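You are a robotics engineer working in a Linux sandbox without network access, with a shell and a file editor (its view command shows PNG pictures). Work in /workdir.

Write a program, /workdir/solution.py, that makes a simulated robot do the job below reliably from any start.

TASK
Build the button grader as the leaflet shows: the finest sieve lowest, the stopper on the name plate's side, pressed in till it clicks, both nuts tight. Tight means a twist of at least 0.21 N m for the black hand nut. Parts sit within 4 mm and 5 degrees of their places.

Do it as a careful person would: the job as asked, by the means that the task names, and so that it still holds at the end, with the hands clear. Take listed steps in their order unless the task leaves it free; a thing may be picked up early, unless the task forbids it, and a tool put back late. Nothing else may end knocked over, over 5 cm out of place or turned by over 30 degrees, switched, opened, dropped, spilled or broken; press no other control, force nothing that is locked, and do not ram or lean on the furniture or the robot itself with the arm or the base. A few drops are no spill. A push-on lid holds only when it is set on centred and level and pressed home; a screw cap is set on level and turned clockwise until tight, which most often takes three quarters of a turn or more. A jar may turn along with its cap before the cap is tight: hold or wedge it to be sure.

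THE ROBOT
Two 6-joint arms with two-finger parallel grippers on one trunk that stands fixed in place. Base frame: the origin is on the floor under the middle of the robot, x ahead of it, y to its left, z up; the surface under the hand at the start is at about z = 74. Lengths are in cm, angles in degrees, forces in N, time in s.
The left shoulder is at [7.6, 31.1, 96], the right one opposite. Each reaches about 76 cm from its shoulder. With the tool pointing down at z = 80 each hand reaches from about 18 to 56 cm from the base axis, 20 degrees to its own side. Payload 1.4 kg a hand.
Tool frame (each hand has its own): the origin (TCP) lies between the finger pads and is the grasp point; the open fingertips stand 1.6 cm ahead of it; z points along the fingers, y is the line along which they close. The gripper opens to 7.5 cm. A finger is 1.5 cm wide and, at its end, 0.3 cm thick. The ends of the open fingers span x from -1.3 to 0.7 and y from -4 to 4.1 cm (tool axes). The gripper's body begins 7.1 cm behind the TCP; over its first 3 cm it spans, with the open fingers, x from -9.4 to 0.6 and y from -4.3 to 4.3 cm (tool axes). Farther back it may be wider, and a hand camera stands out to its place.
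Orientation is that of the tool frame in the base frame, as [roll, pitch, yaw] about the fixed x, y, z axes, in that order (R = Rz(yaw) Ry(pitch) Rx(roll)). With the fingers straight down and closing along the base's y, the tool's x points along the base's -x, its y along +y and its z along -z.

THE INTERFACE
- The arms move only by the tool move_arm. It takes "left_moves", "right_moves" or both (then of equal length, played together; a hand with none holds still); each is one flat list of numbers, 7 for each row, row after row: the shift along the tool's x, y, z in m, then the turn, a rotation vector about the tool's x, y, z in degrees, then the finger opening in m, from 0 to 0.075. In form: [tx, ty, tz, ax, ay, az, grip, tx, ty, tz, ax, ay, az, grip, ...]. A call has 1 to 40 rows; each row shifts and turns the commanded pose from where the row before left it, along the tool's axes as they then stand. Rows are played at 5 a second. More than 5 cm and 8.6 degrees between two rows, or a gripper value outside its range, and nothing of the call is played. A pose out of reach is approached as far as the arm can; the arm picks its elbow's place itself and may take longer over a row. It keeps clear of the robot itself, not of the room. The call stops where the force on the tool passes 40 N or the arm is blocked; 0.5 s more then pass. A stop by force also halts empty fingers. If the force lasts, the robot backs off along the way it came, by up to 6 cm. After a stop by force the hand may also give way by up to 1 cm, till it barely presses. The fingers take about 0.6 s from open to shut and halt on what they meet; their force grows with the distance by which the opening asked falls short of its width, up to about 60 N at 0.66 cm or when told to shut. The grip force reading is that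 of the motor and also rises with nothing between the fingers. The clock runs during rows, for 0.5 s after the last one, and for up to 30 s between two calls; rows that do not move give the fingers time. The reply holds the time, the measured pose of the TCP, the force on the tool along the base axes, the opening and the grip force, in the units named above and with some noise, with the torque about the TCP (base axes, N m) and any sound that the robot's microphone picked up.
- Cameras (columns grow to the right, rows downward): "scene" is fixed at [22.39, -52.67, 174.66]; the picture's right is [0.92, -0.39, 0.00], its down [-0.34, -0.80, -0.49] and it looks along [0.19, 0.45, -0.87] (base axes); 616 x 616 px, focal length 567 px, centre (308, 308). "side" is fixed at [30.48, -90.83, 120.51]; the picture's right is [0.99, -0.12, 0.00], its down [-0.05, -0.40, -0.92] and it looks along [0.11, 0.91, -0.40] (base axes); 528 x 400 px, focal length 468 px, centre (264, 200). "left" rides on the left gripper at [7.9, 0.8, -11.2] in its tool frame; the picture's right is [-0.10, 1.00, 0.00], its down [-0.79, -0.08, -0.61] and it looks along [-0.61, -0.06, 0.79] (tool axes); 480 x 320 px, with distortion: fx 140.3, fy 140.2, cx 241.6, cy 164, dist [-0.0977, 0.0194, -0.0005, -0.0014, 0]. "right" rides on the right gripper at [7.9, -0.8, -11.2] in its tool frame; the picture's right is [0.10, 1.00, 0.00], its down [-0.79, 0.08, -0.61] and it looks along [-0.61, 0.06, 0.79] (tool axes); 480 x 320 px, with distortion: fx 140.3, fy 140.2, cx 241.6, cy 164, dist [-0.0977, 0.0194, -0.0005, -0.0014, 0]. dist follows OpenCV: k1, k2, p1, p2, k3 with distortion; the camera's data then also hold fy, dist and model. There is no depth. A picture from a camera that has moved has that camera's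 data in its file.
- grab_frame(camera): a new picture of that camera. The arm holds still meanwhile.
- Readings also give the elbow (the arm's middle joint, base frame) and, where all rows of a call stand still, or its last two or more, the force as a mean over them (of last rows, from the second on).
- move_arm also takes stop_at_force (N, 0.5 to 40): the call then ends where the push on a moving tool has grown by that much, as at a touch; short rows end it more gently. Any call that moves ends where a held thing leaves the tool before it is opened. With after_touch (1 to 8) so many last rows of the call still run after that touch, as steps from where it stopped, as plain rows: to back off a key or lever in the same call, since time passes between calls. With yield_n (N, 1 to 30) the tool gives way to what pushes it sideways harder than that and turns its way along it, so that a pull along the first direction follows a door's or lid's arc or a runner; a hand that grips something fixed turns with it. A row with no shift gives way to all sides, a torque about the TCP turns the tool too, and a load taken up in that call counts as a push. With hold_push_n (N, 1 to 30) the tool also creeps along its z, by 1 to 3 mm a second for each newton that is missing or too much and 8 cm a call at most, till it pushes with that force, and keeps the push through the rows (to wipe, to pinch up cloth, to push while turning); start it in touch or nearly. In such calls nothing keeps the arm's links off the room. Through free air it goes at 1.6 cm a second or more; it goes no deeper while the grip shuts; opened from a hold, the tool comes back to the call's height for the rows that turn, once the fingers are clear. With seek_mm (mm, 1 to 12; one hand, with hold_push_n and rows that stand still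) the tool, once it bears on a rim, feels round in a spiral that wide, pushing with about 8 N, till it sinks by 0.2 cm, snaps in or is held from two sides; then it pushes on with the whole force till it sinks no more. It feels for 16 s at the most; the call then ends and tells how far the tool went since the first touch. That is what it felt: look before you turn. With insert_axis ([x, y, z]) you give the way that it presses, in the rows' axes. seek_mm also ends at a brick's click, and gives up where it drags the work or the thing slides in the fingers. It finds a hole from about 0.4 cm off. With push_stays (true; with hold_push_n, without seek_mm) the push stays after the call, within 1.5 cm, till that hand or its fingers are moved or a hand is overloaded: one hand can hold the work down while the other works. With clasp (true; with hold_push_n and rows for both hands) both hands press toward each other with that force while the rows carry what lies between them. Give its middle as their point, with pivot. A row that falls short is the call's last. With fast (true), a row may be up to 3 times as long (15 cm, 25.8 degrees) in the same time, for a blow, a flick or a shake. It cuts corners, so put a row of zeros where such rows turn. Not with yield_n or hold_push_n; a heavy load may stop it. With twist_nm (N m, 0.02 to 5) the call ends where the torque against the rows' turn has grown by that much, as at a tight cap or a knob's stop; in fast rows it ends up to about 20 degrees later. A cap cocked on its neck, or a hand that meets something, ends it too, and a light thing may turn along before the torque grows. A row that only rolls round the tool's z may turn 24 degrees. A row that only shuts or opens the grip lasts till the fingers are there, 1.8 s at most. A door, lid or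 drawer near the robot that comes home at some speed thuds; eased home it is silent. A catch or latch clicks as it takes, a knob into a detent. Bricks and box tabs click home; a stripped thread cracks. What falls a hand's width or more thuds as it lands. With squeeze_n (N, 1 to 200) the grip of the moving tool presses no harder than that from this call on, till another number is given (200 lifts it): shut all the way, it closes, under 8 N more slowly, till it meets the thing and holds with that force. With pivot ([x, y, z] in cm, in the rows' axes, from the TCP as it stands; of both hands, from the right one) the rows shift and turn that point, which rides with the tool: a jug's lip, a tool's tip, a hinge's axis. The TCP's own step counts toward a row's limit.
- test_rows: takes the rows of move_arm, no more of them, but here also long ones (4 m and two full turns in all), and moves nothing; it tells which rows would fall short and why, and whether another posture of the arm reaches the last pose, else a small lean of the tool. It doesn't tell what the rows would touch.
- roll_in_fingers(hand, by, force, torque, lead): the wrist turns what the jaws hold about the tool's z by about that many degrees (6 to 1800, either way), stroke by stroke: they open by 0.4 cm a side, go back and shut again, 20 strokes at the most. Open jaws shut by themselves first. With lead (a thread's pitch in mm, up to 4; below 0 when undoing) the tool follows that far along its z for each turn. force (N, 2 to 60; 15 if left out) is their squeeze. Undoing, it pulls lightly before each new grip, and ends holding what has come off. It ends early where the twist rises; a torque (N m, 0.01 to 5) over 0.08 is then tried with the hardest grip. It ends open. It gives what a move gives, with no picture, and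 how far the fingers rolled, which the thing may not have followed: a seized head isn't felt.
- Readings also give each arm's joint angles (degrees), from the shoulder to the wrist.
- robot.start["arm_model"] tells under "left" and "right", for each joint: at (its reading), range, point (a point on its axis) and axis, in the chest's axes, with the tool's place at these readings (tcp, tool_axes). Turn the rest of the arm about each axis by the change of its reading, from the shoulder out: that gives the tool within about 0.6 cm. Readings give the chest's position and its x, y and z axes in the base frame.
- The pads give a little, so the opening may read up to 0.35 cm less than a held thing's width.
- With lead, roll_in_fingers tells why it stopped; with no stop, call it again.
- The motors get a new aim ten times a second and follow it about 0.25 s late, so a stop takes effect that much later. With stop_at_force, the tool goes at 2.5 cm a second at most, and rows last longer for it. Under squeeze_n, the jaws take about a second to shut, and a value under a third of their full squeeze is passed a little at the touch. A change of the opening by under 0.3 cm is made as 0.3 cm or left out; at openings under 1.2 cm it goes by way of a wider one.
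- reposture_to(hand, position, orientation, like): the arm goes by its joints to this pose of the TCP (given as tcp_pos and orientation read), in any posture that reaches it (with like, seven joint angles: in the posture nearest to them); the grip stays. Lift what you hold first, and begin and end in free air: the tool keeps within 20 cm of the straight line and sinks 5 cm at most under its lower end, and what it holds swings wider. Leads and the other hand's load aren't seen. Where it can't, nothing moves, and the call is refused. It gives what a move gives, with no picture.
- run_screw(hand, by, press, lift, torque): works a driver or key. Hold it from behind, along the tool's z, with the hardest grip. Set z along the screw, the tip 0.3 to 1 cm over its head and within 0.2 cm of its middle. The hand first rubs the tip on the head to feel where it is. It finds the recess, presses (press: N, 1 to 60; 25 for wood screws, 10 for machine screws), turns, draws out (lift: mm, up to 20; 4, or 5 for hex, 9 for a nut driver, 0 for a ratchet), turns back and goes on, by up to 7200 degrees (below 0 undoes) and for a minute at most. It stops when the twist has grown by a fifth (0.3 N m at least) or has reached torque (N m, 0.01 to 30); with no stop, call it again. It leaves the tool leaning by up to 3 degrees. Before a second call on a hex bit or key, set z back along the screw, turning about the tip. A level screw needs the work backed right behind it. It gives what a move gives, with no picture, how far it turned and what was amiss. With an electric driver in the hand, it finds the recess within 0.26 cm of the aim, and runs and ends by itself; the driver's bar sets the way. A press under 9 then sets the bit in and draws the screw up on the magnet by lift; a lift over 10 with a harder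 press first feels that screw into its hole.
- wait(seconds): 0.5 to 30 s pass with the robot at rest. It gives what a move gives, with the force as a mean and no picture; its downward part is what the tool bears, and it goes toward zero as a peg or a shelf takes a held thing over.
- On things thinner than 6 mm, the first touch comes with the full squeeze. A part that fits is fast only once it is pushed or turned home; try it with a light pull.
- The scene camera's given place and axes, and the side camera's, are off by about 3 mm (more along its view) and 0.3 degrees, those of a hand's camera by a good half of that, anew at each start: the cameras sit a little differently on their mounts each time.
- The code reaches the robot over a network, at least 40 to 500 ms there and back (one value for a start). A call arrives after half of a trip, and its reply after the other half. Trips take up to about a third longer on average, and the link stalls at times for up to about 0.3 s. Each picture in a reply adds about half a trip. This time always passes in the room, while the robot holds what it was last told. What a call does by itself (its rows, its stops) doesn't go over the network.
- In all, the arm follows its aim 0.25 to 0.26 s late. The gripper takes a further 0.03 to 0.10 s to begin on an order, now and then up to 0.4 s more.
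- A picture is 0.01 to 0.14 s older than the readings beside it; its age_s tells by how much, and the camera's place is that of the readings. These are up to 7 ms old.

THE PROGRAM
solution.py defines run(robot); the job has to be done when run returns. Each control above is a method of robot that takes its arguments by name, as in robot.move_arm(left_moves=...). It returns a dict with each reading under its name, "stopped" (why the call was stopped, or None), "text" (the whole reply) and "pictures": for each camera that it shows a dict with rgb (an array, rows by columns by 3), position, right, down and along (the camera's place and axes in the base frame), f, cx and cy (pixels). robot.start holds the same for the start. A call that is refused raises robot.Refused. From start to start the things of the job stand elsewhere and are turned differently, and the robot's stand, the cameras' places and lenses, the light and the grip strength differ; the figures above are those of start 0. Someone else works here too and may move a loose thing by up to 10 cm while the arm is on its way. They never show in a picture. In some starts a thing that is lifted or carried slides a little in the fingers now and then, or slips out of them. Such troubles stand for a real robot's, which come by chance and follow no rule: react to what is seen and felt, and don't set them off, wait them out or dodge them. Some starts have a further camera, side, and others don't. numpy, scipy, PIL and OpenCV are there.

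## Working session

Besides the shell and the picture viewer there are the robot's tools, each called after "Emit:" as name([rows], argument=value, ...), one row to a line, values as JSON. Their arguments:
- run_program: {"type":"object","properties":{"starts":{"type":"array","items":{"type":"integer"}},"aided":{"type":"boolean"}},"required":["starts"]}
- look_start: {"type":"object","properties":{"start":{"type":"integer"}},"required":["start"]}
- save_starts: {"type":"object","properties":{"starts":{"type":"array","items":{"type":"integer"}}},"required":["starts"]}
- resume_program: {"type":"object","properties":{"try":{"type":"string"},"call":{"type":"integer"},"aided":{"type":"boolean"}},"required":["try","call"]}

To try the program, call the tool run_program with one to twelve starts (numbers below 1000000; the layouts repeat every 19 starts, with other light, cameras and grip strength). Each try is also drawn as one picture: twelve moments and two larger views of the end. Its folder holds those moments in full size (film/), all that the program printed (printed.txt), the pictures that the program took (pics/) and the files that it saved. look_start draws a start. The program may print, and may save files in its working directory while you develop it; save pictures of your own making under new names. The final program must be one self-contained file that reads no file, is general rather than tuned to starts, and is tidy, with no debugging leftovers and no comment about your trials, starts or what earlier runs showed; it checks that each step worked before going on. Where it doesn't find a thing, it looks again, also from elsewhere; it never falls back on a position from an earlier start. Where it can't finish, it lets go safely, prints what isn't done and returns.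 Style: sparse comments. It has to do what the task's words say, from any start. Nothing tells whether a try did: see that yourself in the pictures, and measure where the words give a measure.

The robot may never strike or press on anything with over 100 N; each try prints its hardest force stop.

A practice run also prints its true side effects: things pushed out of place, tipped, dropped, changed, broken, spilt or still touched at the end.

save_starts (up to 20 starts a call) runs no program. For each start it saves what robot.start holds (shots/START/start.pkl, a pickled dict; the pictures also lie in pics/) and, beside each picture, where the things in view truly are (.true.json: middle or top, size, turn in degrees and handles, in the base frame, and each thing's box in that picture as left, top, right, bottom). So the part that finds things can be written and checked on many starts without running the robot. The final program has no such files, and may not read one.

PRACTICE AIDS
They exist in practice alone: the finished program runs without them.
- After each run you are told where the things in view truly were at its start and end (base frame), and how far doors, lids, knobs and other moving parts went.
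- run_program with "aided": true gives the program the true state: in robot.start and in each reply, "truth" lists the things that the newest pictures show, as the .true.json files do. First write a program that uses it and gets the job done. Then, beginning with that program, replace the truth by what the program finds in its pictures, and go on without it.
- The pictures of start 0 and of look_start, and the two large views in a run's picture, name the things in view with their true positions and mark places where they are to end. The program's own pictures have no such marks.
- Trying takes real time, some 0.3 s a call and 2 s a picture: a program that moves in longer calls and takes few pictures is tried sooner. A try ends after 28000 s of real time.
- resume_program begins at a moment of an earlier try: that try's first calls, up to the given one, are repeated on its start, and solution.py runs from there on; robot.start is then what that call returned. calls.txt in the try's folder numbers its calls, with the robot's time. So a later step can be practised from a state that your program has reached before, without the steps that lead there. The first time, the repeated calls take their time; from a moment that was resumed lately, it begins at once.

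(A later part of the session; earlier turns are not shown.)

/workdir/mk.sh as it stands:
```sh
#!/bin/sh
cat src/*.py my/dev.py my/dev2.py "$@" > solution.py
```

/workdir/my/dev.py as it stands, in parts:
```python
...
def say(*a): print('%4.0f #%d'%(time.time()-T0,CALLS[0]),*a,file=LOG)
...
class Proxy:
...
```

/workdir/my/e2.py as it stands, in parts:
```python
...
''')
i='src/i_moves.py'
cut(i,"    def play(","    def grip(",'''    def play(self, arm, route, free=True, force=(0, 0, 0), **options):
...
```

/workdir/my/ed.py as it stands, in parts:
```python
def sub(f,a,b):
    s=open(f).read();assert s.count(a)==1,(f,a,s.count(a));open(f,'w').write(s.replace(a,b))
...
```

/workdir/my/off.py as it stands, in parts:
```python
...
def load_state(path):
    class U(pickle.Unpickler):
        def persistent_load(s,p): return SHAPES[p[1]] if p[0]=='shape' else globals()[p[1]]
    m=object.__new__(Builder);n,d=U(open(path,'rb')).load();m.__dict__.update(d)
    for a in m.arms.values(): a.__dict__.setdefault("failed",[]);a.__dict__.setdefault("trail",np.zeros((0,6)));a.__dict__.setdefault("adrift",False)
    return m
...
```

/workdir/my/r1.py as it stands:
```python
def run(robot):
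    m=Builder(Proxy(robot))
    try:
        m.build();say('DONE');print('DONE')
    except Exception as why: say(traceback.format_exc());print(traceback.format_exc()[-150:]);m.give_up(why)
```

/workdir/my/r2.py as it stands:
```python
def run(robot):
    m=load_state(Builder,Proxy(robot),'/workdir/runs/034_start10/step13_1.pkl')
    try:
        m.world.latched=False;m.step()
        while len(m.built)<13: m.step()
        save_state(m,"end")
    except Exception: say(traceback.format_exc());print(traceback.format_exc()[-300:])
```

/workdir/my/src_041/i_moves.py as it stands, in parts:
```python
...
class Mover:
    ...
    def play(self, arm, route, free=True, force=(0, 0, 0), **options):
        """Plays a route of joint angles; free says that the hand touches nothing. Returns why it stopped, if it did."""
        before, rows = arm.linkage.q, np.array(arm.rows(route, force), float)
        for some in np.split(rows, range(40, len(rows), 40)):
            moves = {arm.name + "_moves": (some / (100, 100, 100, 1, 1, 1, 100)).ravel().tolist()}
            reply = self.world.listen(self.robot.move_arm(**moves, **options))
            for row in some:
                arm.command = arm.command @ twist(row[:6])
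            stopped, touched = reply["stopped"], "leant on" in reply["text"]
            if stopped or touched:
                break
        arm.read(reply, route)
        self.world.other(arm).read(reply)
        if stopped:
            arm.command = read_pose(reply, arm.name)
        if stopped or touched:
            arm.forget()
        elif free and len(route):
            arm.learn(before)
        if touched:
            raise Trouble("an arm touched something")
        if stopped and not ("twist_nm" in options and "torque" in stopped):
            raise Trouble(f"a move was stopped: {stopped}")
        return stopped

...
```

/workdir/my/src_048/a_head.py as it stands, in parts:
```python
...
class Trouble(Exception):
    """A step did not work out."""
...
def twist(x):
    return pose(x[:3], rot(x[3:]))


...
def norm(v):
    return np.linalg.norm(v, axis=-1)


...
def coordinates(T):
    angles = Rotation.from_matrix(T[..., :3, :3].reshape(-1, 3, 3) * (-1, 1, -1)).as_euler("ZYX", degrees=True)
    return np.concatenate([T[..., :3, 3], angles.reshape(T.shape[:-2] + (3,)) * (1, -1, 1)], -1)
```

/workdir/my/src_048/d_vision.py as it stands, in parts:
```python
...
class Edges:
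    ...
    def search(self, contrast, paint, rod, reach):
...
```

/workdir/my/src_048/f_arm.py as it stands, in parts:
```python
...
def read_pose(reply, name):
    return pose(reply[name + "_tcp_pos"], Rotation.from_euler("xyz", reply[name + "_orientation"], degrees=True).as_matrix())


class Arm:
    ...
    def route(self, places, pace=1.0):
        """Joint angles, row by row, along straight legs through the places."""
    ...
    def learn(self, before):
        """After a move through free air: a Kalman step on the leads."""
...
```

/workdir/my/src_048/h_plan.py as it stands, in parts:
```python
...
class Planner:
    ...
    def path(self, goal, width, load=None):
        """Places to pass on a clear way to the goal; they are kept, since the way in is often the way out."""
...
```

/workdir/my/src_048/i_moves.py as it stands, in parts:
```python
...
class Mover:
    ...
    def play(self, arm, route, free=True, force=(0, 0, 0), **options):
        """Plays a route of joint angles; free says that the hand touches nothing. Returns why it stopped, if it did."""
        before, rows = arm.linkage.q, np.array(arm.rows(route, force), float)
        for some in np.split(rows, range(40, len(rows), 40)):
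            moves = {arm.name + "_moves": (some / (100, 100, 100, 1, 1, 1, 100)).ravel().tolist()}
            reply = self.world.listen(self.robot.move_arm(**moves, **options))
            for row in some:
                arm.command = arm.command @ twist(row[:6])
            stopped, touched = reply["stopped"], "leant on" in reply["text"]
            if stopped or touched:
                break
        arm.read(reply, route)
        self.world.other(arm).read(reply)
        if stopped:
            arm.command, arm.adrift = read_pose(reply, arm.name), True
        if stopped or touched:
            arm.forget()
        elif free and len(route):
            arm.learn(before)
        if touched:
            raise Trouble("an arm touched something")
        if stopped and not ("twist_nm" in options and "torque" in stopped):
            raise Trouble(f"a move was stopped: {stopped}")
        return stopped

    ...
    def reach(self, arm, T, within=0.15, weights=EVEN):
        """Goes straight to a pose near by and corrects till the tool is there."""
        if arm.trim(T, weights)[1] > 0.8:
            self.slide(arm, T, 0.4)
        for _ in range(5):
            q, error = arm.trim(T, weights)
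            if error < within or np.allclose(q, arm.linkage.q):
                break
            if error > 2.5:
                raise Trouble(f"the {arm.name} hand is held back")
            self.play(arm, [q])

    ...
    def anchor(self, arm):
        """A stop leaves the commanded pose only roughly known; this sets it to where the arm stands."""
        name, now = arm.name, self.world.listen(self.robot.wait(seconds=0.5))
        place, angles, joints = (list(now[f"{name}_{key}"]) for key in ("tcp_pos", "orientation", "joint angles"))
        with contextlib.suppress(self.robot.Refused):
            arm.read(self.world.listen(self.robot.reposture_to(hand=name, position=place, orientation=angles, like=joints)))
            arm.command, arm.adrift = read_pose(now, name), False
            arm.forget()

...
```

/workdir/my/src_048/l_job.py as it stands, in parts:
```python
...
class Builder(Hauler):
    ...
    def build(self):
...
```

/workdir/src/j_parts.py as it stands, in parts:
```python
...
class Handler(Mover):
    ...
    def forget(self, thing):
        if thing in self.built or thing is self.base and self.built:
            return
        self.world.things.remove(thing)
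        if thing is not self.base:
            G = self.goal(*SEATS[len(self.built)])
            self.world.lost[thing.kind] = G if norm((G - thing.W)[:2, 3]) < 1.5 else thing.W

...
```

```bash
cd /workdir && ls runs/049_start73/*.pkl; grep -n "#30[5-9]\|#31[0-4]" runs/049_start73/log.txt | cut -c1-260; cat my/res.sh; cat my/dev2.py
```

```text
runs/049_start73/cen109.pkl
runs/049_start73/cen138.pkl
runs/049_start73/cen164.pkl
runs/049_start73/cen192.pkl
runs/049_start73/cen290.pkl
runs/049_start73/cen55.pkl
runs/049_start73/cen82.pkl
runs/049_start73/rec311.pkl
runs/049_start73/rec317.pkl
runs/049_start73/rec323.pkl
runs/049_start73/rec329.pkl
runs/049_start73/rec335.pkl
runs/049_start73/rec341.pkl
runs/049_start73/step0.pkl
runs/049_start73/step1.pkl
runs/049_start73/step2.pkl
runs/049_start73/step3.pkl
runs/049_start73/step4.pkl
runs/049_start73/step5.pkl
runs/049_start73/step6.pkl
runs/049_start73/step7.pkl
runs/049_start73/step7_1.pkl
runs/049_start73/step7_2.pkl
runs/049_start73/step7_3.pkl
runs/049_start73/step7_4.pkl
runs/049_start73/step7_5.pkl
185: 640 #307   sight lid [452. 309.] rel [-0.14  0.14 18.33  0.21  0.1  -0.25] TRUE [-0.19  0.11 18.05] 0.0 0  
186: 640 #307 STATE step7
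187: 640 #307 == stopper
188: 641 #307 pick stopper [ 35.9 -38.7  -0. ] right 5.3 0
189: 645 #310   sight stopper [41. 32.] rel [  33.95   17.77   -0.06   -0.11   -0.07 -156.15] TRUE [33.85 17.77  0.09] -83.0 0  
190: 646 #311 TROUBLE the right hand is held back
191: 646 #311 STATE rec311
192: 646 #311 recover
193: 648 #314 STATE step7_1
194: 648 #314 == stopper
195: 649 #314 pick stopper [ 35.9 -38.6  80. ] right 5.5 0
#!/bin/sh
# res.sh run state nbuilt : builds a resume program and prints the call number
D=$(ls -d /workdir/runs/$1* | head -1)
cat > /workdir/my/r2.py <<EOT
def run(robot):
    m=load_state(Builder,Proxy(robot),'$D/$2.pkl')
    try:
        ${4:-pass}
        while len(m.built)<$3: m.step()
        save_state(m,"end")
    except Exception: say(traceback.format_exc());print(traceback.format_exc()[-300:])
EOT
cd /workdir && ./mk.sh my/r2.py; basename $D; grep "STATE $2\$" $D/log.txt
def wrapm(cls,name,before=None,after=None):
    f=getattr(cls,name)
    def g(s,*a,**k):
        if before: before(s,*a,**k)
        r=f(s,*a,**k)
        if after: after(s,r,*a,**k)
        return r
    setattr(cls,name,g)
def xy(T): return np.r_[T[:2,3],yaw_of(T)].round(1)
def tr(s,th):
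    t=true_rel(s,th.kind,th.W[:3,3]+(0,0,th.shape.middle[2]))
    return '' if t is None else 'TRUE %s %s %s'%(t[0]-(0,0,th.shape.middle[2]),t[1],t[2])
def a_sight(s,r,arm,th,sigma,*c):
    rel=untwist(inv(s.base.W)@th.W) if th is not s.base else xy(th.W)
    say('  sight',th.kind,r.round(),'rel',rel,tr(s,th) if th is not s.base else xy(getattr(s,'tb',np.eye(4))),'hand' if arm.held is th else '', untwist(s.T0@th.T) if arm.held is th and hasattr(s,'T0') else '')
    if th is s.base: true_rel(s,'base')
wrapm(Handler,'sight',None,a_sight)
def b_pick(s,th,m): s.T0=m.place.T;say('pick',th.kind,xy(th.W),m.arm.name,'%.1f'%m.cost,m.pick.family)
wrapm(Handler,'pick',b_pick)
wrapm(Handler,'set_down',lambda s,a,W:say('set_down',xy(W)))
wrapm(Handler,'enter',lambda s,a,W:say('enter'),lambda s,r,a,W:(say('entered'),save_state(s,'in%d'%len(s.built))))
wrapm(Handler,'let_go',lambda s,a,p:say('let_go'))
wrapm(Handler,'best_detour',None,lambda s,r,*a:say('detour',a[0].kind,'%.1f'%r[0]))
wrapm(Hauler,'plan_pulls',None,lambda s,r,b:say('pulls',PULLS[r[0]].round().tolist(),r[1][0],r[1][-1],s.top_cost(r[1][[0,-1]])))
wrapm(Hauler,'pull',None,lambda s,r,p,w:say('pulled',r,'wanted',w[-1],'got',xy(s.base.W)))
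wrapm(Builder,'step',lambda s:(save_state(s,'step%d'%len(s.built)+('_%d'%s.setbacks if s.setbacks else '')),say('==',(SEATS+[('end',)])[len(s.built)][0])))
wrapm(Builder,'turn',None,lambda s,r,a,n,g,x,y,*p,**k:k.get('free') or say('  turn %.0f %.0f'%(x,y),a.torque,'lag',a.lag-a.lead[:,0],'h %.2f'%(n.W[2,3]-97.7)))
wrapm(Mover,'grip',None,lambda s,r,a,o,*k:o or say('  width',a.width))
wrapm(Handler,'check_hold',None,lambda s,r,arm,*a,**k:a_sight(s,r,arm,arm.held,0))
wrapm(Handler,'wiggle',lambda s,*a:say('wiggle'))
wrapm(Handler,'nest',lambda s,a,W:say('nest'),lambda s,r,a,W:say('nested'))
def b_reach(s,*a,**k): s.c0=CALLS[0]
def a_reach(s,r,arm,T,*a,**k): say('    reach',CALLS[0]-s.c0,'err',(arm.hand.W-T)[:3,3],'lead',*arm.lead.T)
wrapm(Mover,'reach',b_reach,a_reach)
def show_stack(s):
    t={x['name'].split()[0]:x for x in (s.robot.truth or []) if 'box' not in x['name']}
    if 'grader' not in t: return
    b=t['grader'];W=flat(*b['centre'][:2],TABLE,b['yaw']);n=[{'lid':'wooden'}.get(x.kind,x.kind) for x in s.built if x.kind in TRAYS+('lid',)]
    say('  stack true',xy(W),*[apply(inv(W),t[k]['centre'])[:2].round(1) for k in n if k in t],'est',*[(x.T[:2,3]-s.middle()).round(2) for x in s.built[:7]])
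wrapm(Hauler,'pull',None,lambda s,*a:show_stack(s))
wrapm(Handler,'centre',lambda s,*a:show_stack(s),lambda s,*a:show_stack(s))
wrapm(Handler,'centre',lambda s,*a:save_state(s,"cen%d"%CALLS[0]))
def all_true(s):
    s.robot.grab_frame(camera='scene')
    say('  truth',*['%s %s %s/%s;'%(t['name'].split()[-1] if 'sieve' not in t['name'] else t['name'].split()[0],np.round(t['centre'],1).tolist(),t['yaw'],t.get('tilt')) for t in (s.robot.truth or []) if 'box' not in t['name'] and (t.get('tilt') or 0)>4])
_init=Trouble.__init__
def _t(s,*a): say('TROUBLE',*a);Exception.__init__(s,*a)
Trouble.__init__=_t
wrapm(Builder,'recover',lambda s:(save_state(s,'rec%d'%CALLS[0]),say('recover')))
wrapm(World,'search',None,lambda s,r,k,*c:say('search',[x for x in KIT if len(s.all(x))<KIT[x]]))
wrapm(World,'free_fit',None,lambda s,r,k,*a:say('free_fit',k,'%.1f'%r.score,xy(r.thing.W),'z %.1f lean %.0f'%(r.thing.W[2,3],lean_of(r.thing.W))))
wrapm(Builder,'true_up',lambda s:show_stack(s),lambda s,r:show_stack(s))
wrapm(Hauler,'set_aside',lambda s,t,w:say('set_aside',t.kind))
```

```bash
cd /workdir && export OMP_NUM_THREADS=1 OPENBLAS_NUM_THREADS=1 && cat my/off.py && cat > my/t23.py <<'E'
import sys; sys.path.insert(0,'my')
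from off import *
for f in ('step6','step7','rec311','step7_1','rec317','rec323'):
    m=load_state(Builder,None,'runs/049_start73/%s.pkl'%f)
    a=m.arms['right']
    print(f,'q',a.linkage.q,'lag',a.lag,'place',a.place,'adrift',a.adrift)
    print('   lead',a.lead.T,'force',a.force,'cmd',coordinates(a.command))
E
python3 my/t23.py; grep -n "TEXT\|STOPPED" runs/049_start73/log.txt | cut -c1-200 | tail -20
```

```text
import pickle,time,sys,glob,json
for f in sorted(glob.glob('/workdir/src/*.py')): exec(compile(open(f).read(),f,'exec'))
np.set_printoptions(precision=2,suppress=True,linewidth=170)
NAME={'grader base':'base','white catch pan':'white','wooden lid':'lid','cross bar':'bar','rubber buffer':'buffer','orange stopper':'stopper','black hand nut':'nut'}
def true_things(truths):
    o={}
    for truth in truths:
      for t in truth:
        k=NAME.get(t['name'],t['name'].split()[0])
        if k in SHAPES and 'box' not in t['name']: o[(k,tuple(t['centre']))]=Body(flat(*t['centre'][:2],TABLE,t['yaw']),None,k)
    return list(o.values())
def draw(e,k=2):
    im=cv2.resize(e.view.rgb[:,:,::-1].astype(np.uint8),None,fx=k,fy=k,interpolation=cv2.INTER_CUBIC)
    if len(e.owner):
      W=np.array([b.W for b in e.bodies])[e.owner];uv=e.view.project(np.einsum('nij,nj->ni',W[:,:3,:3],e.local)+W[:,:3,3])
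      for u,h in zip(uv,e.match):
        cv2.circle(im,tuple(int(round(((x+.5)*k-.5)*16)) for x in u),12,(0,255,0) if h>.5 else (0,255,255) if h>.15 else (0,0,255),-1,cv2.LINE_AA,4)
    return im
def load(k,run='007'): return pickle.load(open('/workdir/runs/%s_start%d/log.pkl'%(run,k),'rb'))
def truth_builder(k):
    class Rb: start=pickle.load(open('/workdir/shots/%d/start.pkl'%k,'rb'))
    m=Builder(Rb);w=m.world;tr=[json.load(open(f)) for f in glob.glob('/workdir/shots/%d/pics/*.true.json'%k)]
    w.things=true_things([t if isinstance(t,list) else t['things'] for t in tr])
    for b in w.things: w.belief.reset(b,FLAT)
    m.base=w.all('base')[0]
    return m
def load_state(path):
    class U(pickle.Unpickler):
        def persistent_load(s,p): return SHAPES[p[1]] if p[0]=='shape' else globals()[p[1]]
    m=object.__new__(Builder);n,d=U(open(path,'rb')).load();m.__dict__.update(d)
    for a in m.arms.values(): a.__dict__.setdefault("failed",[]);a.__dict__.setdefault("trail",np.zeros((0,6)));a.__dict__.setdefault("adrift",False)
    return m
def xy(T): return np.r_[T[:2,3],yaw_of(T)].round(1)
from PIL import Image
def picture(run,call,cam):
    calls=[int(l.split()[0]) for l in open('/workdir/runs/%s/calls.txt'%run) if 'grab_frame' in l]
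    files=sorted((f for f in glob.glob('/workdir/runs/%s/pics/*.png'%run) if '/000_' not in f),key=lambda f:int(f.split('/')[-1].split('_')[0]))
    f=files[calls.index(call)][:-4];assert f.endswith(cam),f
    p=json.load(open(f+'.json'));p['rgb']=np.array(Image.open(f+'.png').convert('RGB'));return p
def put_arm(m,run,call,cam,width=None):
    """sets the arm to where it stood for that picture"""
    a=m.arms[cam];C=pose((7.9,0.8*a.side,-11.2),np.eye(3))
    st=pickle.load(open('/workdir/shots/0/start.pkl','rb'));C=inv(read_pose(st,cam))@camera_pose(st['pictures'][cam])
    T=camera_pose(picture(run,call,cam))@inv(C)
    a.read({cam+'_tcp_pos':T[:3,3],cam+'_orientation':Rotation.from_matrix(T[:3,:3]).as_euler('xyz',degrees=True),cam+'_gripper_width':width or a.width,cam+'_torque':[0,0,0]})
def fake_look(m,run,call,cam,width=None):
    if cam in m.arms: put_arm(m,run,call,cam,width)
    class R:
        def grab_frame(camera): return {'pictures':{cam:picture(run,call,cam)}}
    m.world.robot=R
    return m.world.look(cam)
def frames_of(run):
    calls=[int(l.split()[0]) for l in open('/workdir/runs/%s/calls.txt'%run) if 'grab_frame' in l]
    files=sorted((f for f in glob.glob('/workdir/runs/%s/pics/*.png'%run) if '/000_' not in f),key=lambda f:int(f.split('/')[-1].split('_')[0]))
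    return [(c,f.split('_')[-1][:-4]) for c,f in zip(calls,files)]
160: 548 #262 TEXT right hand out of reach, approached as far as the arm can: row 2 (row 2: the arm would meet the robot's body; short by 0.4 cm and 0.0 degrees)Traceback (most recent call last):
  File "/workdir/my/t23.py", line 4, in <module>
    m=load_state(Builder,None,'runs/049_start73/%s.pkl'%f)
TypeError: load_state() takes 1 positional argument but 3 were given
```

```bash
cd /workdir && export OMP_NUM_THREADS=1 OPENBLAS_NUM_THREADS=1 && sed -i 's/load_state(Builder,None,/load_state(/' my/t23.py && python3 my/t23.py;  sed -n 150,170p runs/049_start73/log.txt | cut -c1-260
```

```text
step6 q [-34.92 -12.65 109.83  73.31   4.47 -26.57] lag [ 0.1   0.07  0.27  0.14 -0.07 -0.07] place [ 24.06 -42.27 100.17  -5.28   7.41   0.02] adrift False
   lead [[ 0.14  0.1  -0.43  0.12  0.18 -0.  ]
 [ 0.29  1.04  0.52  0.24  0.28  0.24]] force [0. 0. 0.] cmd [ 23.04 -42.69 100.06  -7.82  10.04  -0.15]
step7 q [-30.33  -6.85 102.19  72.46   2.68 -22.2 ] lag [-3.41 -6.91  6.63  1.49  0.88 -3.58] place [ 27.88 -42.88 101.37  -5.02   8.93  -2.13] adrift False
   lead [[-0.22 -0.78  0.19  1.11 -1.05 -0.31]
 [ 0.45  0.82  0.6   0.41  0.19  0.5 ]] force [0. 0. 0.] cmd [ 23.28 -42.6  101.03  -7.45  11.43  -1.64]
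rec311 q [-16.9   30.6  107.64  35.99  -0.81  -3.89] lag [-1.02 -6.72 11.32 -4.72  0.95 -1.19] place [ 39.63 -40.26  80.22 -10.06   2.25  -2.08] adrift False
   lead [[-0.63 -2.06  1.34 -0.77 -1.05 -0.74]
 [ 0.38  0.69  0.82  0.65  0.19  0.44]] force [0. 0. 0.] cmd [ 34.79 -39.67  79.88 -12.81   5.87  -0.38]
step7_1 q [-32.02  -8.62 105.81  69.52   2.41 -23.99] lag [-3.73 -7.67  6.4   1.93  1.31 -3.71] place [ 27.24 -43.51 100.41  -4.81   9.67  -3.02] adrift False
   lead [[-1.89 -2.5   2.21 -0.39  0.29 -2.  ]
 [ 0.48  0.91  0.45  0.35  0.29  0.53]] force [0. 0. 0.] cmd [ 22.52 -43.08 100.39  -7.35  12.89  -2.68]
rec317 q [-23.55  26.69 114.3   33.06   0.92  49.09] lag [-1.41 -5.47 10.7  -4.46  0.75 -1.01] place [ 39.07 -39.7   80.05 -69.88   1.93   1.83] adrift False
   lead [[-1.89 -2.5   2.5  -2.29  0.44 -1.66]
 [ 0.48  0.66  0.63  0.65  0.3   0.59]] force [0. 0. 0.] cmd [ 34.23 -39.    79.49 -73.06   2.21   4.97]
rec323 q [-11.19  25.35 116.53  31.03   1.36 -59.06] lag [ 0.06 -5.67 10.6  -4.36 -0.08  0.53] place [ 39.69 -39.9   80.1   50.63   1.84  -3.24] adrift False
   lead [[-1.   -2.5   2.5  -2.5   0.39 -0.61]
 [ 0.71  0.63  0.4   0.62  0.47  0.61]] force [0. 0. 0.] cmd [ 34.57 -39.06  79.43  47.67   4.48  -4.91]
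 458 #221     reach 2 err [-0.01  0.1   0.13] lead [ 0.1  -0.07 -0.15 -0.27  0.35  0.04] [0.28 1.04 0.51 0.34 0.33 0.25]
 460 #223   width 1.37
 499 #240   sight base [749. 489.] rel [  45.3    3.9 -111. ] [ 48.7   4.8 -88. ]  
 499 #240 pulled True wanted [  45.25    4.06 -110.43] got [  45.3    3.9 -111. ]
 499 #240   stack true [  44.2    4.2 -111. ] [0.1 0.1] [0.1 0.1] [0.1 0.1] [0.1 0.1] [0.1 0.3] [37.4 -0.8] est [0.13 0.01] [0.12 0.13] [0.11 0.1 ] [0.13 0.14] [0.11 0.24] [0.09 0.22]
 501 #240 pulls [[1.0, -7.0, -4.0], [-1.0, -4.0, 0.0]] [  45.26    3.9  -110.97] [  37.54   -1.78 -113.82] [3.72 1.55]
 505 #242   sight base [386. 282.] rel [  45.2    3.9 -111.1] [  44.2    4.2 -111. ]  
 506 #244     reach 2 err [ 0.03 -0.08 -0.08] lead [ 0.07  0.18  0.22 -0.33 -0.14  0.04] [0.3  0.85 0.45 0.37 0.19 0.33]
 506 #245     reach 1 err [ 0.01 -0.08 -0.13] lead [ 0.17  0.    0.08 -0.33 -0.28  0.09] [0.25 0.8  0.46 0.37 0.17 0.32]
 508 #247   width 1.39
 548 #262 TEXT right hand out of reach, approached as far as the arm can: row 2 (row 2: the arm would meet the robot's body; short by 0.4 cm and 0.0 degrees)
 551 #264   sight base [953. 529.] rel [  39.9   -0.4 -123.8] [  44.2    4.2 -111. ]  
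 551 #264 pulled True wanted [  40.17   -0.99 -123.69] got [  39.9   -0.4 -123.8]
 551 #264   stack true [  39.    -0.2 -124. ] [0.  0.1] [-0.   0.2] [-0.   0.2] [-0.   0.2] [-0.2  0.2] [30.   9.5] est [ 0.26 -0.03] [-0.01  0.24] [-0.03  0.23] [-0.02  0.26] [-0.04  0.33] [0.02 0.35]
 553 #264 pulls [] [  39.94   -0.44 -123.82] [  39.94   -0.44 -123.82] [2.21 2.21]
 553 #264 pick lid [  54.3   25.9 -101. ] left 2.1 (20, 90)
 578 #268   sight lid [258. 193.] rel [-29.83  -2.76   0.03   0.12   0.11  22.78] TRUE [-29.8   -2.85  -0.25] 23.0 0  
 581 #270     reach 2 err [0.11 0.02 0.09] lead [ 0.27 -0.11  0.49 -0.44 -0.24  0.19] [0.32 0.76 0.56 0.47 0.37 0.4 ]
 581 #271   sight lid [263. 193.] rel [-29.86  -2.82   0.04   0.16   0.13  22.85] TRUE [-29.8   -2.85  -0.25] 23.0 0  
 582 #273     reach 2 err [-0.04 -0.04 -0.04] lead [ 0.27 -0.05  0.24 -0.31 -0.34  0.3 ] [0.32 0.77 0.47 0.43 0.36 0.39]
 584 #275   width 5.94
```

```bash
cd /workdir && cat runs/04[0-9]_start*/log.txt | grep "TEXT" | sed 's/^.*TEXT//' | sed 's/[0-9.]\+/N/g' | sort | uniq -c | sort -rn | cut -c1-260 | head -30; grep -c "out of reach" runs/04[0-9]_start*/log.txt | grep -v ":0"
```

```text
    472  head pan, tilt: [N, N]
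    426  stops so far: N, the hardest at N N
    177  stops so far: N
     88  stopped in row N (left hand): the torque grew by the amount asked; the commanded pose is now the measured one
     65  heard: snap
     62  stopped in row N (right hand): the torque grew by the amount asked; the commanded pose is now the measured one
     13  heard: thud
      5  stopped in row N (left hand): the held thing left the tool; the commanded pose is now the measured one
      4  stopped in row N (right hand): the arm was blocked (hand on something outside); the commanded pose is now the measured one
      3  left hand out of reach, approached as far as the arm can: row N (row N: the arm would meet the robot's body; short by N cm and N degrees)
      2  stopped in row N (left hand): the arm was blocked (hand on something outside); the commanded pose is now the measured one
      1  stopped in row N (left hand): the force on the tool passed its limit at N N (the readings are from after the stop); the commanded pose is now the measured one
      1  stopped in row N (left hand): the arm was blocked; the commanded pose is now the measured one
      1  right hand out of reach, approached as far as the arm can: row N (row N: the arm would meet the robot's body; short by N cm and N degrees)
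      1  heard: thud, thud, thud
      1  heard: thud, thud
      1  heard: pop
runs/044_start21/log.txt:1
runs/044_start30/log.txt:1
runs/045_start40/log.txt:1
runs/049_start73/log.txt:1
```

```bash
cd /workdir && for r in 044_start21 044_start30 045_start40; do echo $r; grep -B3 -A8 "out of reach" runs/$r/log.txt | cut -c1-230; done; sed -n '258,266p' runs/049_start73/calls.txt
```

```text
044_start21
1090 #489 == nut
1091 #489 pick nut [ 23.7 -17.4   0. ] left 0.8 25
1100 #493   sight nut [63. 55.] rel [ 24.24   7.09   0.01  -0.    -0.   -79.44] TRUE [24.05  7.29 -0.31] -103.0 0  
1102 #494 TEXT left hand out of reach, approached as far as the arm can: row 3 (row 3: the arm would meet the robot's body; short by 0.5 cm and 0.0 degrees)
1103 #497     reach 4 err [0.04 0.18 0.07] lead [ 0.22  0.79  0.26 -1.02 -0.13 -0.11] [0.29 0.69 0.57 0.46 0.37 0.38]
1105 #498   sight nut [63. 55.] rel [ 24.23   7.13   0.01  -0.01  -0.01 -79.43] TRUE [24.05  7.29 -0.31] -103.0 0  
1107 #504     reach 6 err [0.04 0.09 0.18] lead [ 0.22  1.07  0.35 -1.61 -0.43 -0.11] [0.29 0.71 0.6  0.31 0.29 0.36]
1109 #506   width 2.8
1110 #507   sight nut [52. 38.] rel [ 24.26   7.35   0.02  -0.02  -0.01 -79.44] TRUE [23.96  7.49 -0.31] -104.0 1  
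1113 #509   sight nut [52. 41.] rel [ 24.25   7.55   3.58   0.37  -0.08 -79.36] TRUE [24.02  7.57  3.19] -104.0 1 hand [-0.2   0.17 -0.23  0.21  0.24  0.13]
1113 #509 enter
1125 #512   sight nut [64. 44.] rel [ 9.52  0.29 26.11 -0.05  0.33 -0.01] TRUE [ 9.64  0.3  25.89] -24.0 1 hand [-0.15  0.11 -0.18  0.37  0.59  0.13]
044_start30
 565 #253     reach 1 err [ 0.14 -0.16  0.06] lead [-0.14 -0.2  -0.41  0.42  0.43 -0.11] [0.31 0.71 0.52 0.37 0.32 0.28]
 566 #255     reach 2 err [ 0.07 -0.16  0.02] lead [-0.14 -0.32 -0.26  0.83  0.29 -0.44] [0.31 0.68 0.5  0.58 0.4  0.33]
 568 #257   width 1.36
 609 #272 TEXT left hand out of reach, approached as far as the arm can: row 6 (row 6: the arm would meet the robot's body; short by 0.3 cm and 0.0 degrees)
 613 #274   sight base [774. 648.] rel [ 46.4  10.4 177.3] [ 53.5  10.1 179. ]  
 613 #274 pulled True wanted [ 46.36  10.44 179.53] got [ 46.4  10.4 177.3]
 613 #274   stack true [ 45.6  10.  177. ] [-0.1 -0.1] [-0.1 -0. ] [-0.1 -0. ] [-0.2 -0.1] [-0.3 -0.1] [-7.7 11.8] est [-0. -0.] [-0.1  0. ] [-0.1  0. ] [-0.2 -0. ] [-0.3 -0.1] [-0.3  0. ]
 619 #274 pulls [[1.0, -0.0, -8.0], [-1.0, 0.0, 8.0], [-1.0, -7.0, 4.0], [1.0, -0.0, -8.0]] [ 46.44  10.37 177.32] [ 41.92   5.36 251.52] [11.01  2.41]
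 634 #278   sight base [223. 153.] rel [ 46.4  10.4 177.1] [ 45.6  10.  177. ]  
 634 #278     reach 0 err [-0.15  0.09 -0.07] lead [-0.06 -0.29 -0.37 -0.01  0.18  0.16] [0.27 0.84 0.35 0.25 0.39 0.27]
 635 #280     reach 2 err [ 0.02 -0.14  0.05] lead [-0.06 -0.11 -0.79  0.66  0.15 -0.06] [0.27 0.86 0.37 0.28 0.37 0.38]
 637 #282   width 1.36
045_start40
 927 #475 == nut
 929 #475 pick nut [ 23.8 -18.1   0. ] left 0.6 20
 938 #479   sight nut [65. 55.] rel [ 20.89  11.42  -0.03  -0.12   0.03 -74.42] TRUE [20.73 11.59 -0.31] -98.0 0  
 940 #480 TEXT left hand out of reach, approached as far as the arm can: row 3 (row 3: the arm would meet the robot's body; short by 0.6 cm and 0.0 degrees)
 941 #481     reach 2 err [-0.08  0.1  -0.05] lead [ 0.16  0.63 -0.26 -0.65 -0.07 -0.1 ] [0.27 0.62 0.6  0.24 0.38 0.43]
 941 #482   sight nut [66. 52.] rel [ 20.87  11.47  -0.03  -0.12   0.02 -74.42] TRUE [20.73 11.59 -0.31] -98.0 0  
 943 #485     reach 3 err [ 0.01 -0.   -0.04] lead [ 0.16  0.61  0.62 -1.25 -0.05 -0.05] [0.27 0.62 0.3  0.25 0.39 0.44]
 944 #487   width 2.8
 945 #488   sight nut [52. 34.] rel [ 20.9   11.53  -0.03  -0.14   0.02 -74.42] TRUE [20.73 11.59 -0.31] -98.0 0  
 947 #490   sight nut [53. 41.] rel [ 20.83  11.36   3.34  -0.91  -0.12 -74.25] TRUE [20.7  11.37  3.09] -98.0 0 hand [ 0.07 -0.03 -0.   -0.12  0.02  0.13]
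 947 #490 enter
 955 #493   sight nut [54. 40.] rel [ 9.38  0.37 26.35  0.28 -0.63 -0.34] TRUE [ 9.52  0.34 26.09] -24.0 1 hand [ 0.07 -0.04  0.   -0.2  -0.37  0.13]
258 532.1 s grab_frame
259 532.5 s grab_frame
260 535.7 s move_arm
261 537.2 s move_arm
262 538.4 s move_arm
263 538.7 s grab_frame
264 539.1 s grab_frame
265 555.8 s move_arm
266 557.6 s move_arm
```

```bash
cd /workdir && python3 - <<'E'
import sys; sys.path.insert(0,'my')
from ed import sub
f='src/i_moves.py'
sub(f,'''            for row in some:
                arm.command = arm.command @ twist(row[:6])
            stopped, touched = reply["stopped"], "leant on" in reply["text"]
            if stopped or touched:
                break
''','''            stopped, touched = reply["stopped"], "leant on" in reply["text"]
            short = re.search(r"out of reach.*?row (\\d+)", reply["text"])
            for row in some[:int(short[1])] if short else some:
                arm.command = arm.command @ twist(row[:6])
            if stopped or touched or short:
                break
''')
sub(f,'''            arm.command, arm.adrift = read_pose(reply, arm.name), True
        if stopped or touched:
            arm.forget()
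        elif free and len(route):
            arm.learn(before)
''','''            arm.command = read_pose(reply, arm.name)
        if stopped or touched or short:
            arm.forget()
            arm.adrift = True
        elif free and len(route):
            arm.learn(before)
        if short and len(route) and norm(route[-1] - arm.linkage.q) > 6:
            arm.failed.append(arm.place)
            raise Trouble(f"the {arm.name} hand fell short")
''')
sub(f,'''            if error > 2.5:
                raise Trouble''','''            if error > 2.5:
                arm.adrift = True
                raise Trouble''')
sub(f,'''"""A stop leaves the commanded pose only roughly known; this sets it to where the arm stands."""''','''"""A call that ends early leaves the commanded pose only roughly known; this sets it to where the arm stands."""''')
E
sed -n 20,52p src/i_moves.py
cat > my/r7.py <<'E'
def run(robot):
    m=load_state(Builder,Proxy(robot),'/workdir/runs/049_start73/step6.pkl')
    try:
        m.survey=lambda:None
        _s=m.step
        def step():
            _s()
            if len(m.built)>=8: m.finished=True
        m.step=step
        m.build();say('DONE')
    except Exception: say(traceback.format_exc());print(traceback.format_exc()[-300:])
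E
./mk.sh my/r7.py; grep "STATE step6" runs/049_start73/log.txt
```

```text
        self.arms, self.belief = self.world.arms, self.world.belief

    def play(self, arm, route, free=True, force=(0, 0, 0), **options):
        """Plays a route of joint angles; free says that the hand touches nothing. Returns why it stopped, if it did."""
        before, rows = arm.linkage.q, np.array(arm.rows(route, force), float)
        for some in np.split(rows, range(40, len(rows), 40)):
            moves = {arm.name + "_moves": (some / (100, 100, 100, 1, 1, 1, 100)).ravel().tolist()}
            reply = self.world.listen(self.robot.move_arm(**moves, **options))
            stopped, touched = reply["stopped"], "leant on" in reply["text"]
            short = re.search(r"out of reach.*?row (\d+)", reply["text"])
            for row in some[:int(short[1])] if short else some:
                arm.command = arm.command @ twist(row[:6])
            if stopped or touched or short:
                break
        arm.read(reply, route)
        self.world.other(arm).read(reply)
        if stopped:
            arm.command = read_pose(reply, arm.name)
        if stopped or touched or short:
            arm.forget()
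            arm.adrift = True
        elif free and len(route):
            arm.learn(before)
        if short and len(route) and norm(route[-1] - arm.linkage.q) > 6:
            arm.failed.append(arm.place)
            raise Trouble(f"the {arm.name} hand fell short")
        if touched:
            raise Trouble("an arm touched something")
        if stopped and not ("twist_nm" in options and "torque" in stopped):
            raise Trouble(f"a move was stopped: {stopped}")
        return stopped

    def grip(self, arm, opening, squeeze=200):
 407 #196 STATE step6
```

Emit:
resume_program(try="049_start73", call=196, aided=true)

```text
start 73: the program ran to its end; ended at 710 s after 144 calls; force stops 0; side effects: none; picture: runs/050_start73/film.png
truly, at the start (base frame, cm): grader base middle [48.7, 4.8, 86.4], turned -88.0 degrees; white catch pan middle [59.8, 45.6, 75.5], turned 23.0 degrees; red sieve middle [53.1, -16.7, 75.5], turned -169.0 degrees; yellow sieve middle [34.2, 28.2, 75.5], turned -137.0 degrees; green sieve middle [52.8, -37.8, 75.5], turned -32.0 degrees; blue sieve middle [32.4, 49.5, 75.5], turned -20.0 degrees; black sieve middle [37.4, -16.1, 75.5], turned -96.0 degrees; wooden lid middle [53.3, 26.1, 75.5], turned -101.0 degrees; cross bar middle [32.0, 5.1, 74.6], turned 94.0 degrees; rubber buffer middle [40.7, -48.6, 74.5], turned -178.0 degrees; rubber buffer middle [25.4, -13.3, 74.5], turned 52.0 degrees; orange stopper middle [34.8, -38.2, 75.1], turned 153.0 degrees; black hand nut middle [37.5, -26.0, 74.8], turned -111.0 degrees; black hand nut middle [30.1, -30.4, 74.8], turned 27.0 degrees
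truly, at the end (base frame, cm): grader base middle [39.3, -0.4, 86.4], turned -124.0 degrees; white catch pan middle [39.3, -0.4, 78.8], turned -124.0 degrees; red sieve middle [39.2, -0.4, 81.3], turned -124.0 degrees; yellow sieve middle [39.2, -0.3, 83.8], turned 146.0 degrees; green sieve middle [39.1, -0.3, 86.3], turned 56.0 degrees; blue sieve middle [39.2, -0.3, 88.8], turned 146.0 degrees; black sieve middle [39.2, -0.4, 91.3], turned -124.0 degrees; wooden lid middle [39.2, -0.5, 93.8], turned -124.0 degrees; cross bar middle [38.3, 43.0, 74.6], turned -170.0 degrees; rubber buffer middle [40.7, -48.6, 74.5], turned -178.0 degrees; rubber buffer middle [25.4, -13.3, 74.5], turned 52.0 degrees; orange stopper middle [36.7, 1.2, 93.9], turned -51.0 degrees; black hand nut middle [37.5, -26.0, 74.8], turned -111.0 degrees; black hand nut middle [30.1, -30.4, 74.8], turned 27.0 degrees
Setback: the right hand fell short
```

```bash
cd /workdir && grep -B3 -A12 "out of reach" runs/050_start73/log.txt | cut -c1-230;  python3 - <<'E'
import sys; sys.path.insert(0,'my')
from off import *
import glob
for f in sorted(glob.glob('runs/050_start73/rec*.pkl')+glob.glob('runs/050_start73/step*.pkl')):
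    m=load_state(f);a=m.arms['right']
    print(f,'lag',a.lag,'place',a.place,'adrift',a.adrift)
E
```

```text
 200 #243     reach 1 err [0.06 0.12 0.13] lead [ 0.14  0.08  0.07  0.02 -0.19  0.04] [0.29 0.96 0.51 0.34 0.39 0.27]
 201 #244     reach 1 err [-0.03 -0.09 -0.13] lead [ 0.14 -0.03  0.1  -0.07 -0.12  0.04] [0.29 0.95 0.5  0.3  0.43 0.27]
 202 #246   width 1.39
 227 #261 TEXT right hand out of reach, approached as far as the arm can: row 3 (row 3: the arm would meet the robot's body; short by 1.2 cm and 1.0 degrees)
 227 #261 TROUBLE the right hand fell short
 227 #261 save failed Can't get local object 'run.<locals>.<lambda>'
 227 #261 STATE rec261
 227 #261 recover
 239 #266 save failed Can't get local object 'run.<locals>.<lambda>'
 239 #266 STATE step6_1
 239 #266 == lid
 240 #266 pulls [] [  40.18   -0.61 -123.66] [  40.18   -0.61 -123.66] [2.36 2.36]
 240 #266 pick lid [  54.3   25.9 -101. ] left 2.1 (20, 90)
 243 #268   sight lid [261. 207.] rel [-29.87  -2.98   0.01   0.2    0.06  22.61] TRUE [-29.8   -3.21  -0.25] 23.0 0  
 245 #269     reach 1 err [ 0.17 -0.04  0.13] lead [ 0.22 -0.04  0.37 -0.52 -0.34  0.38] [0.31 0.76 0.46 0.29 0.37 0.45]
 245 #270   sight lid [264. 204.] rel [-29.86  -3.02   0.02   0.24   0.09  22.59] TRUE [-29.8   -3.21  -0.25] 23.0 0  Traceback (most recent call last):
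  File "<stdin>", line 5, in <module>
  File "/workdir/my/off.py", line 30, in load_state
    m=object.__new__(Builder);n,d=U(open(path,'rb')).load();m.__dict__.update(d)
                                  ~~~~~~~~~~~~~~~~~~~~~~~^^
EOFError: Ran out of input
```

```bash
cd /workdir && cat runs/04[0-9]_start*/log.txt runs/03[5-9]_start*/log.txt | grep "TROUBLE" | sed 's/^.*TROUBLE//' | sed 's/[0-9.]\+/N/g' | sort | uniq -c | sort -rn | cut -c1-200 | head -50; ls runs | sed 's/_start.*//' | uniq -c | tail -18 | tr '\n' ';'
```

```text
     41  dropped
     13  no clear way for the right hand
     11  no clear way for the left hand
      6  the stopper does not sit in its place
      6  the right hand is held back
      6  the green would not go in
      6  the buffer is not where it was
      6  the blue is not where it was
      6  the black is not where it was
      6  no hand reaches the stopper
      6  a move was stopped: stopped in row N (right hand): the arm was blocked (hand on something outside); the commanded pose is now the measured one
      6  a move was stopped: stopped in row N (left hand): the arm was blocked (hand on something outside); the commanded pose is now the measured one
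      5  the red is not where it was
      5  found no way to bring the yellow to its seat
      5  found no way to bring the bar to its seat
      5  a move was stopped: stopped in row N (left hand): the held thing left the tool; the commanded pose is now the measured one
      4  the green is not where it was
      4  the black was not gripped
      4  the bar does not sit in its place
      3  the white is not where it was
      3  the stopper is not where it was
      3  cannot find the lid
      2  the stopper would not go in
      2  the nut was not gripped
      2  the bar is not where it was
      2  found no way to bring the lid to its seat
      1  the yellow was not gripped
      1  the yellow is not where it was
      1  the yellow did not stay where it was set down
      1  the stopper was not gripped
      1  the red would not go in
      1  the nut is not where it was
      1  the lid is not where it was
      1  the buffer would not go in
      1  a move was stopped: stopped in row N (left hand): the force on the tool passed its limit at N N (the readings are from after the stop); the commanded pose is now the measured one
      1  a move was stopped: stopped in row N (left hand): the arm was blocked; the commanded pose is now the measured one
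     12 032;      4 033;     12 034;      1 035;      1 036;      1 037;      1 038;      1 039;      1 040;     12 041;      1 042;      1 043;     12 044;     12 045;     12 047;     12 048;     12 049;      1 050;
```

```bash
cd /workdir && ./mk.sh my/r1.py && rm -rf my/src_050 && cp -r src my/src_050
```

```text
(no output)
```

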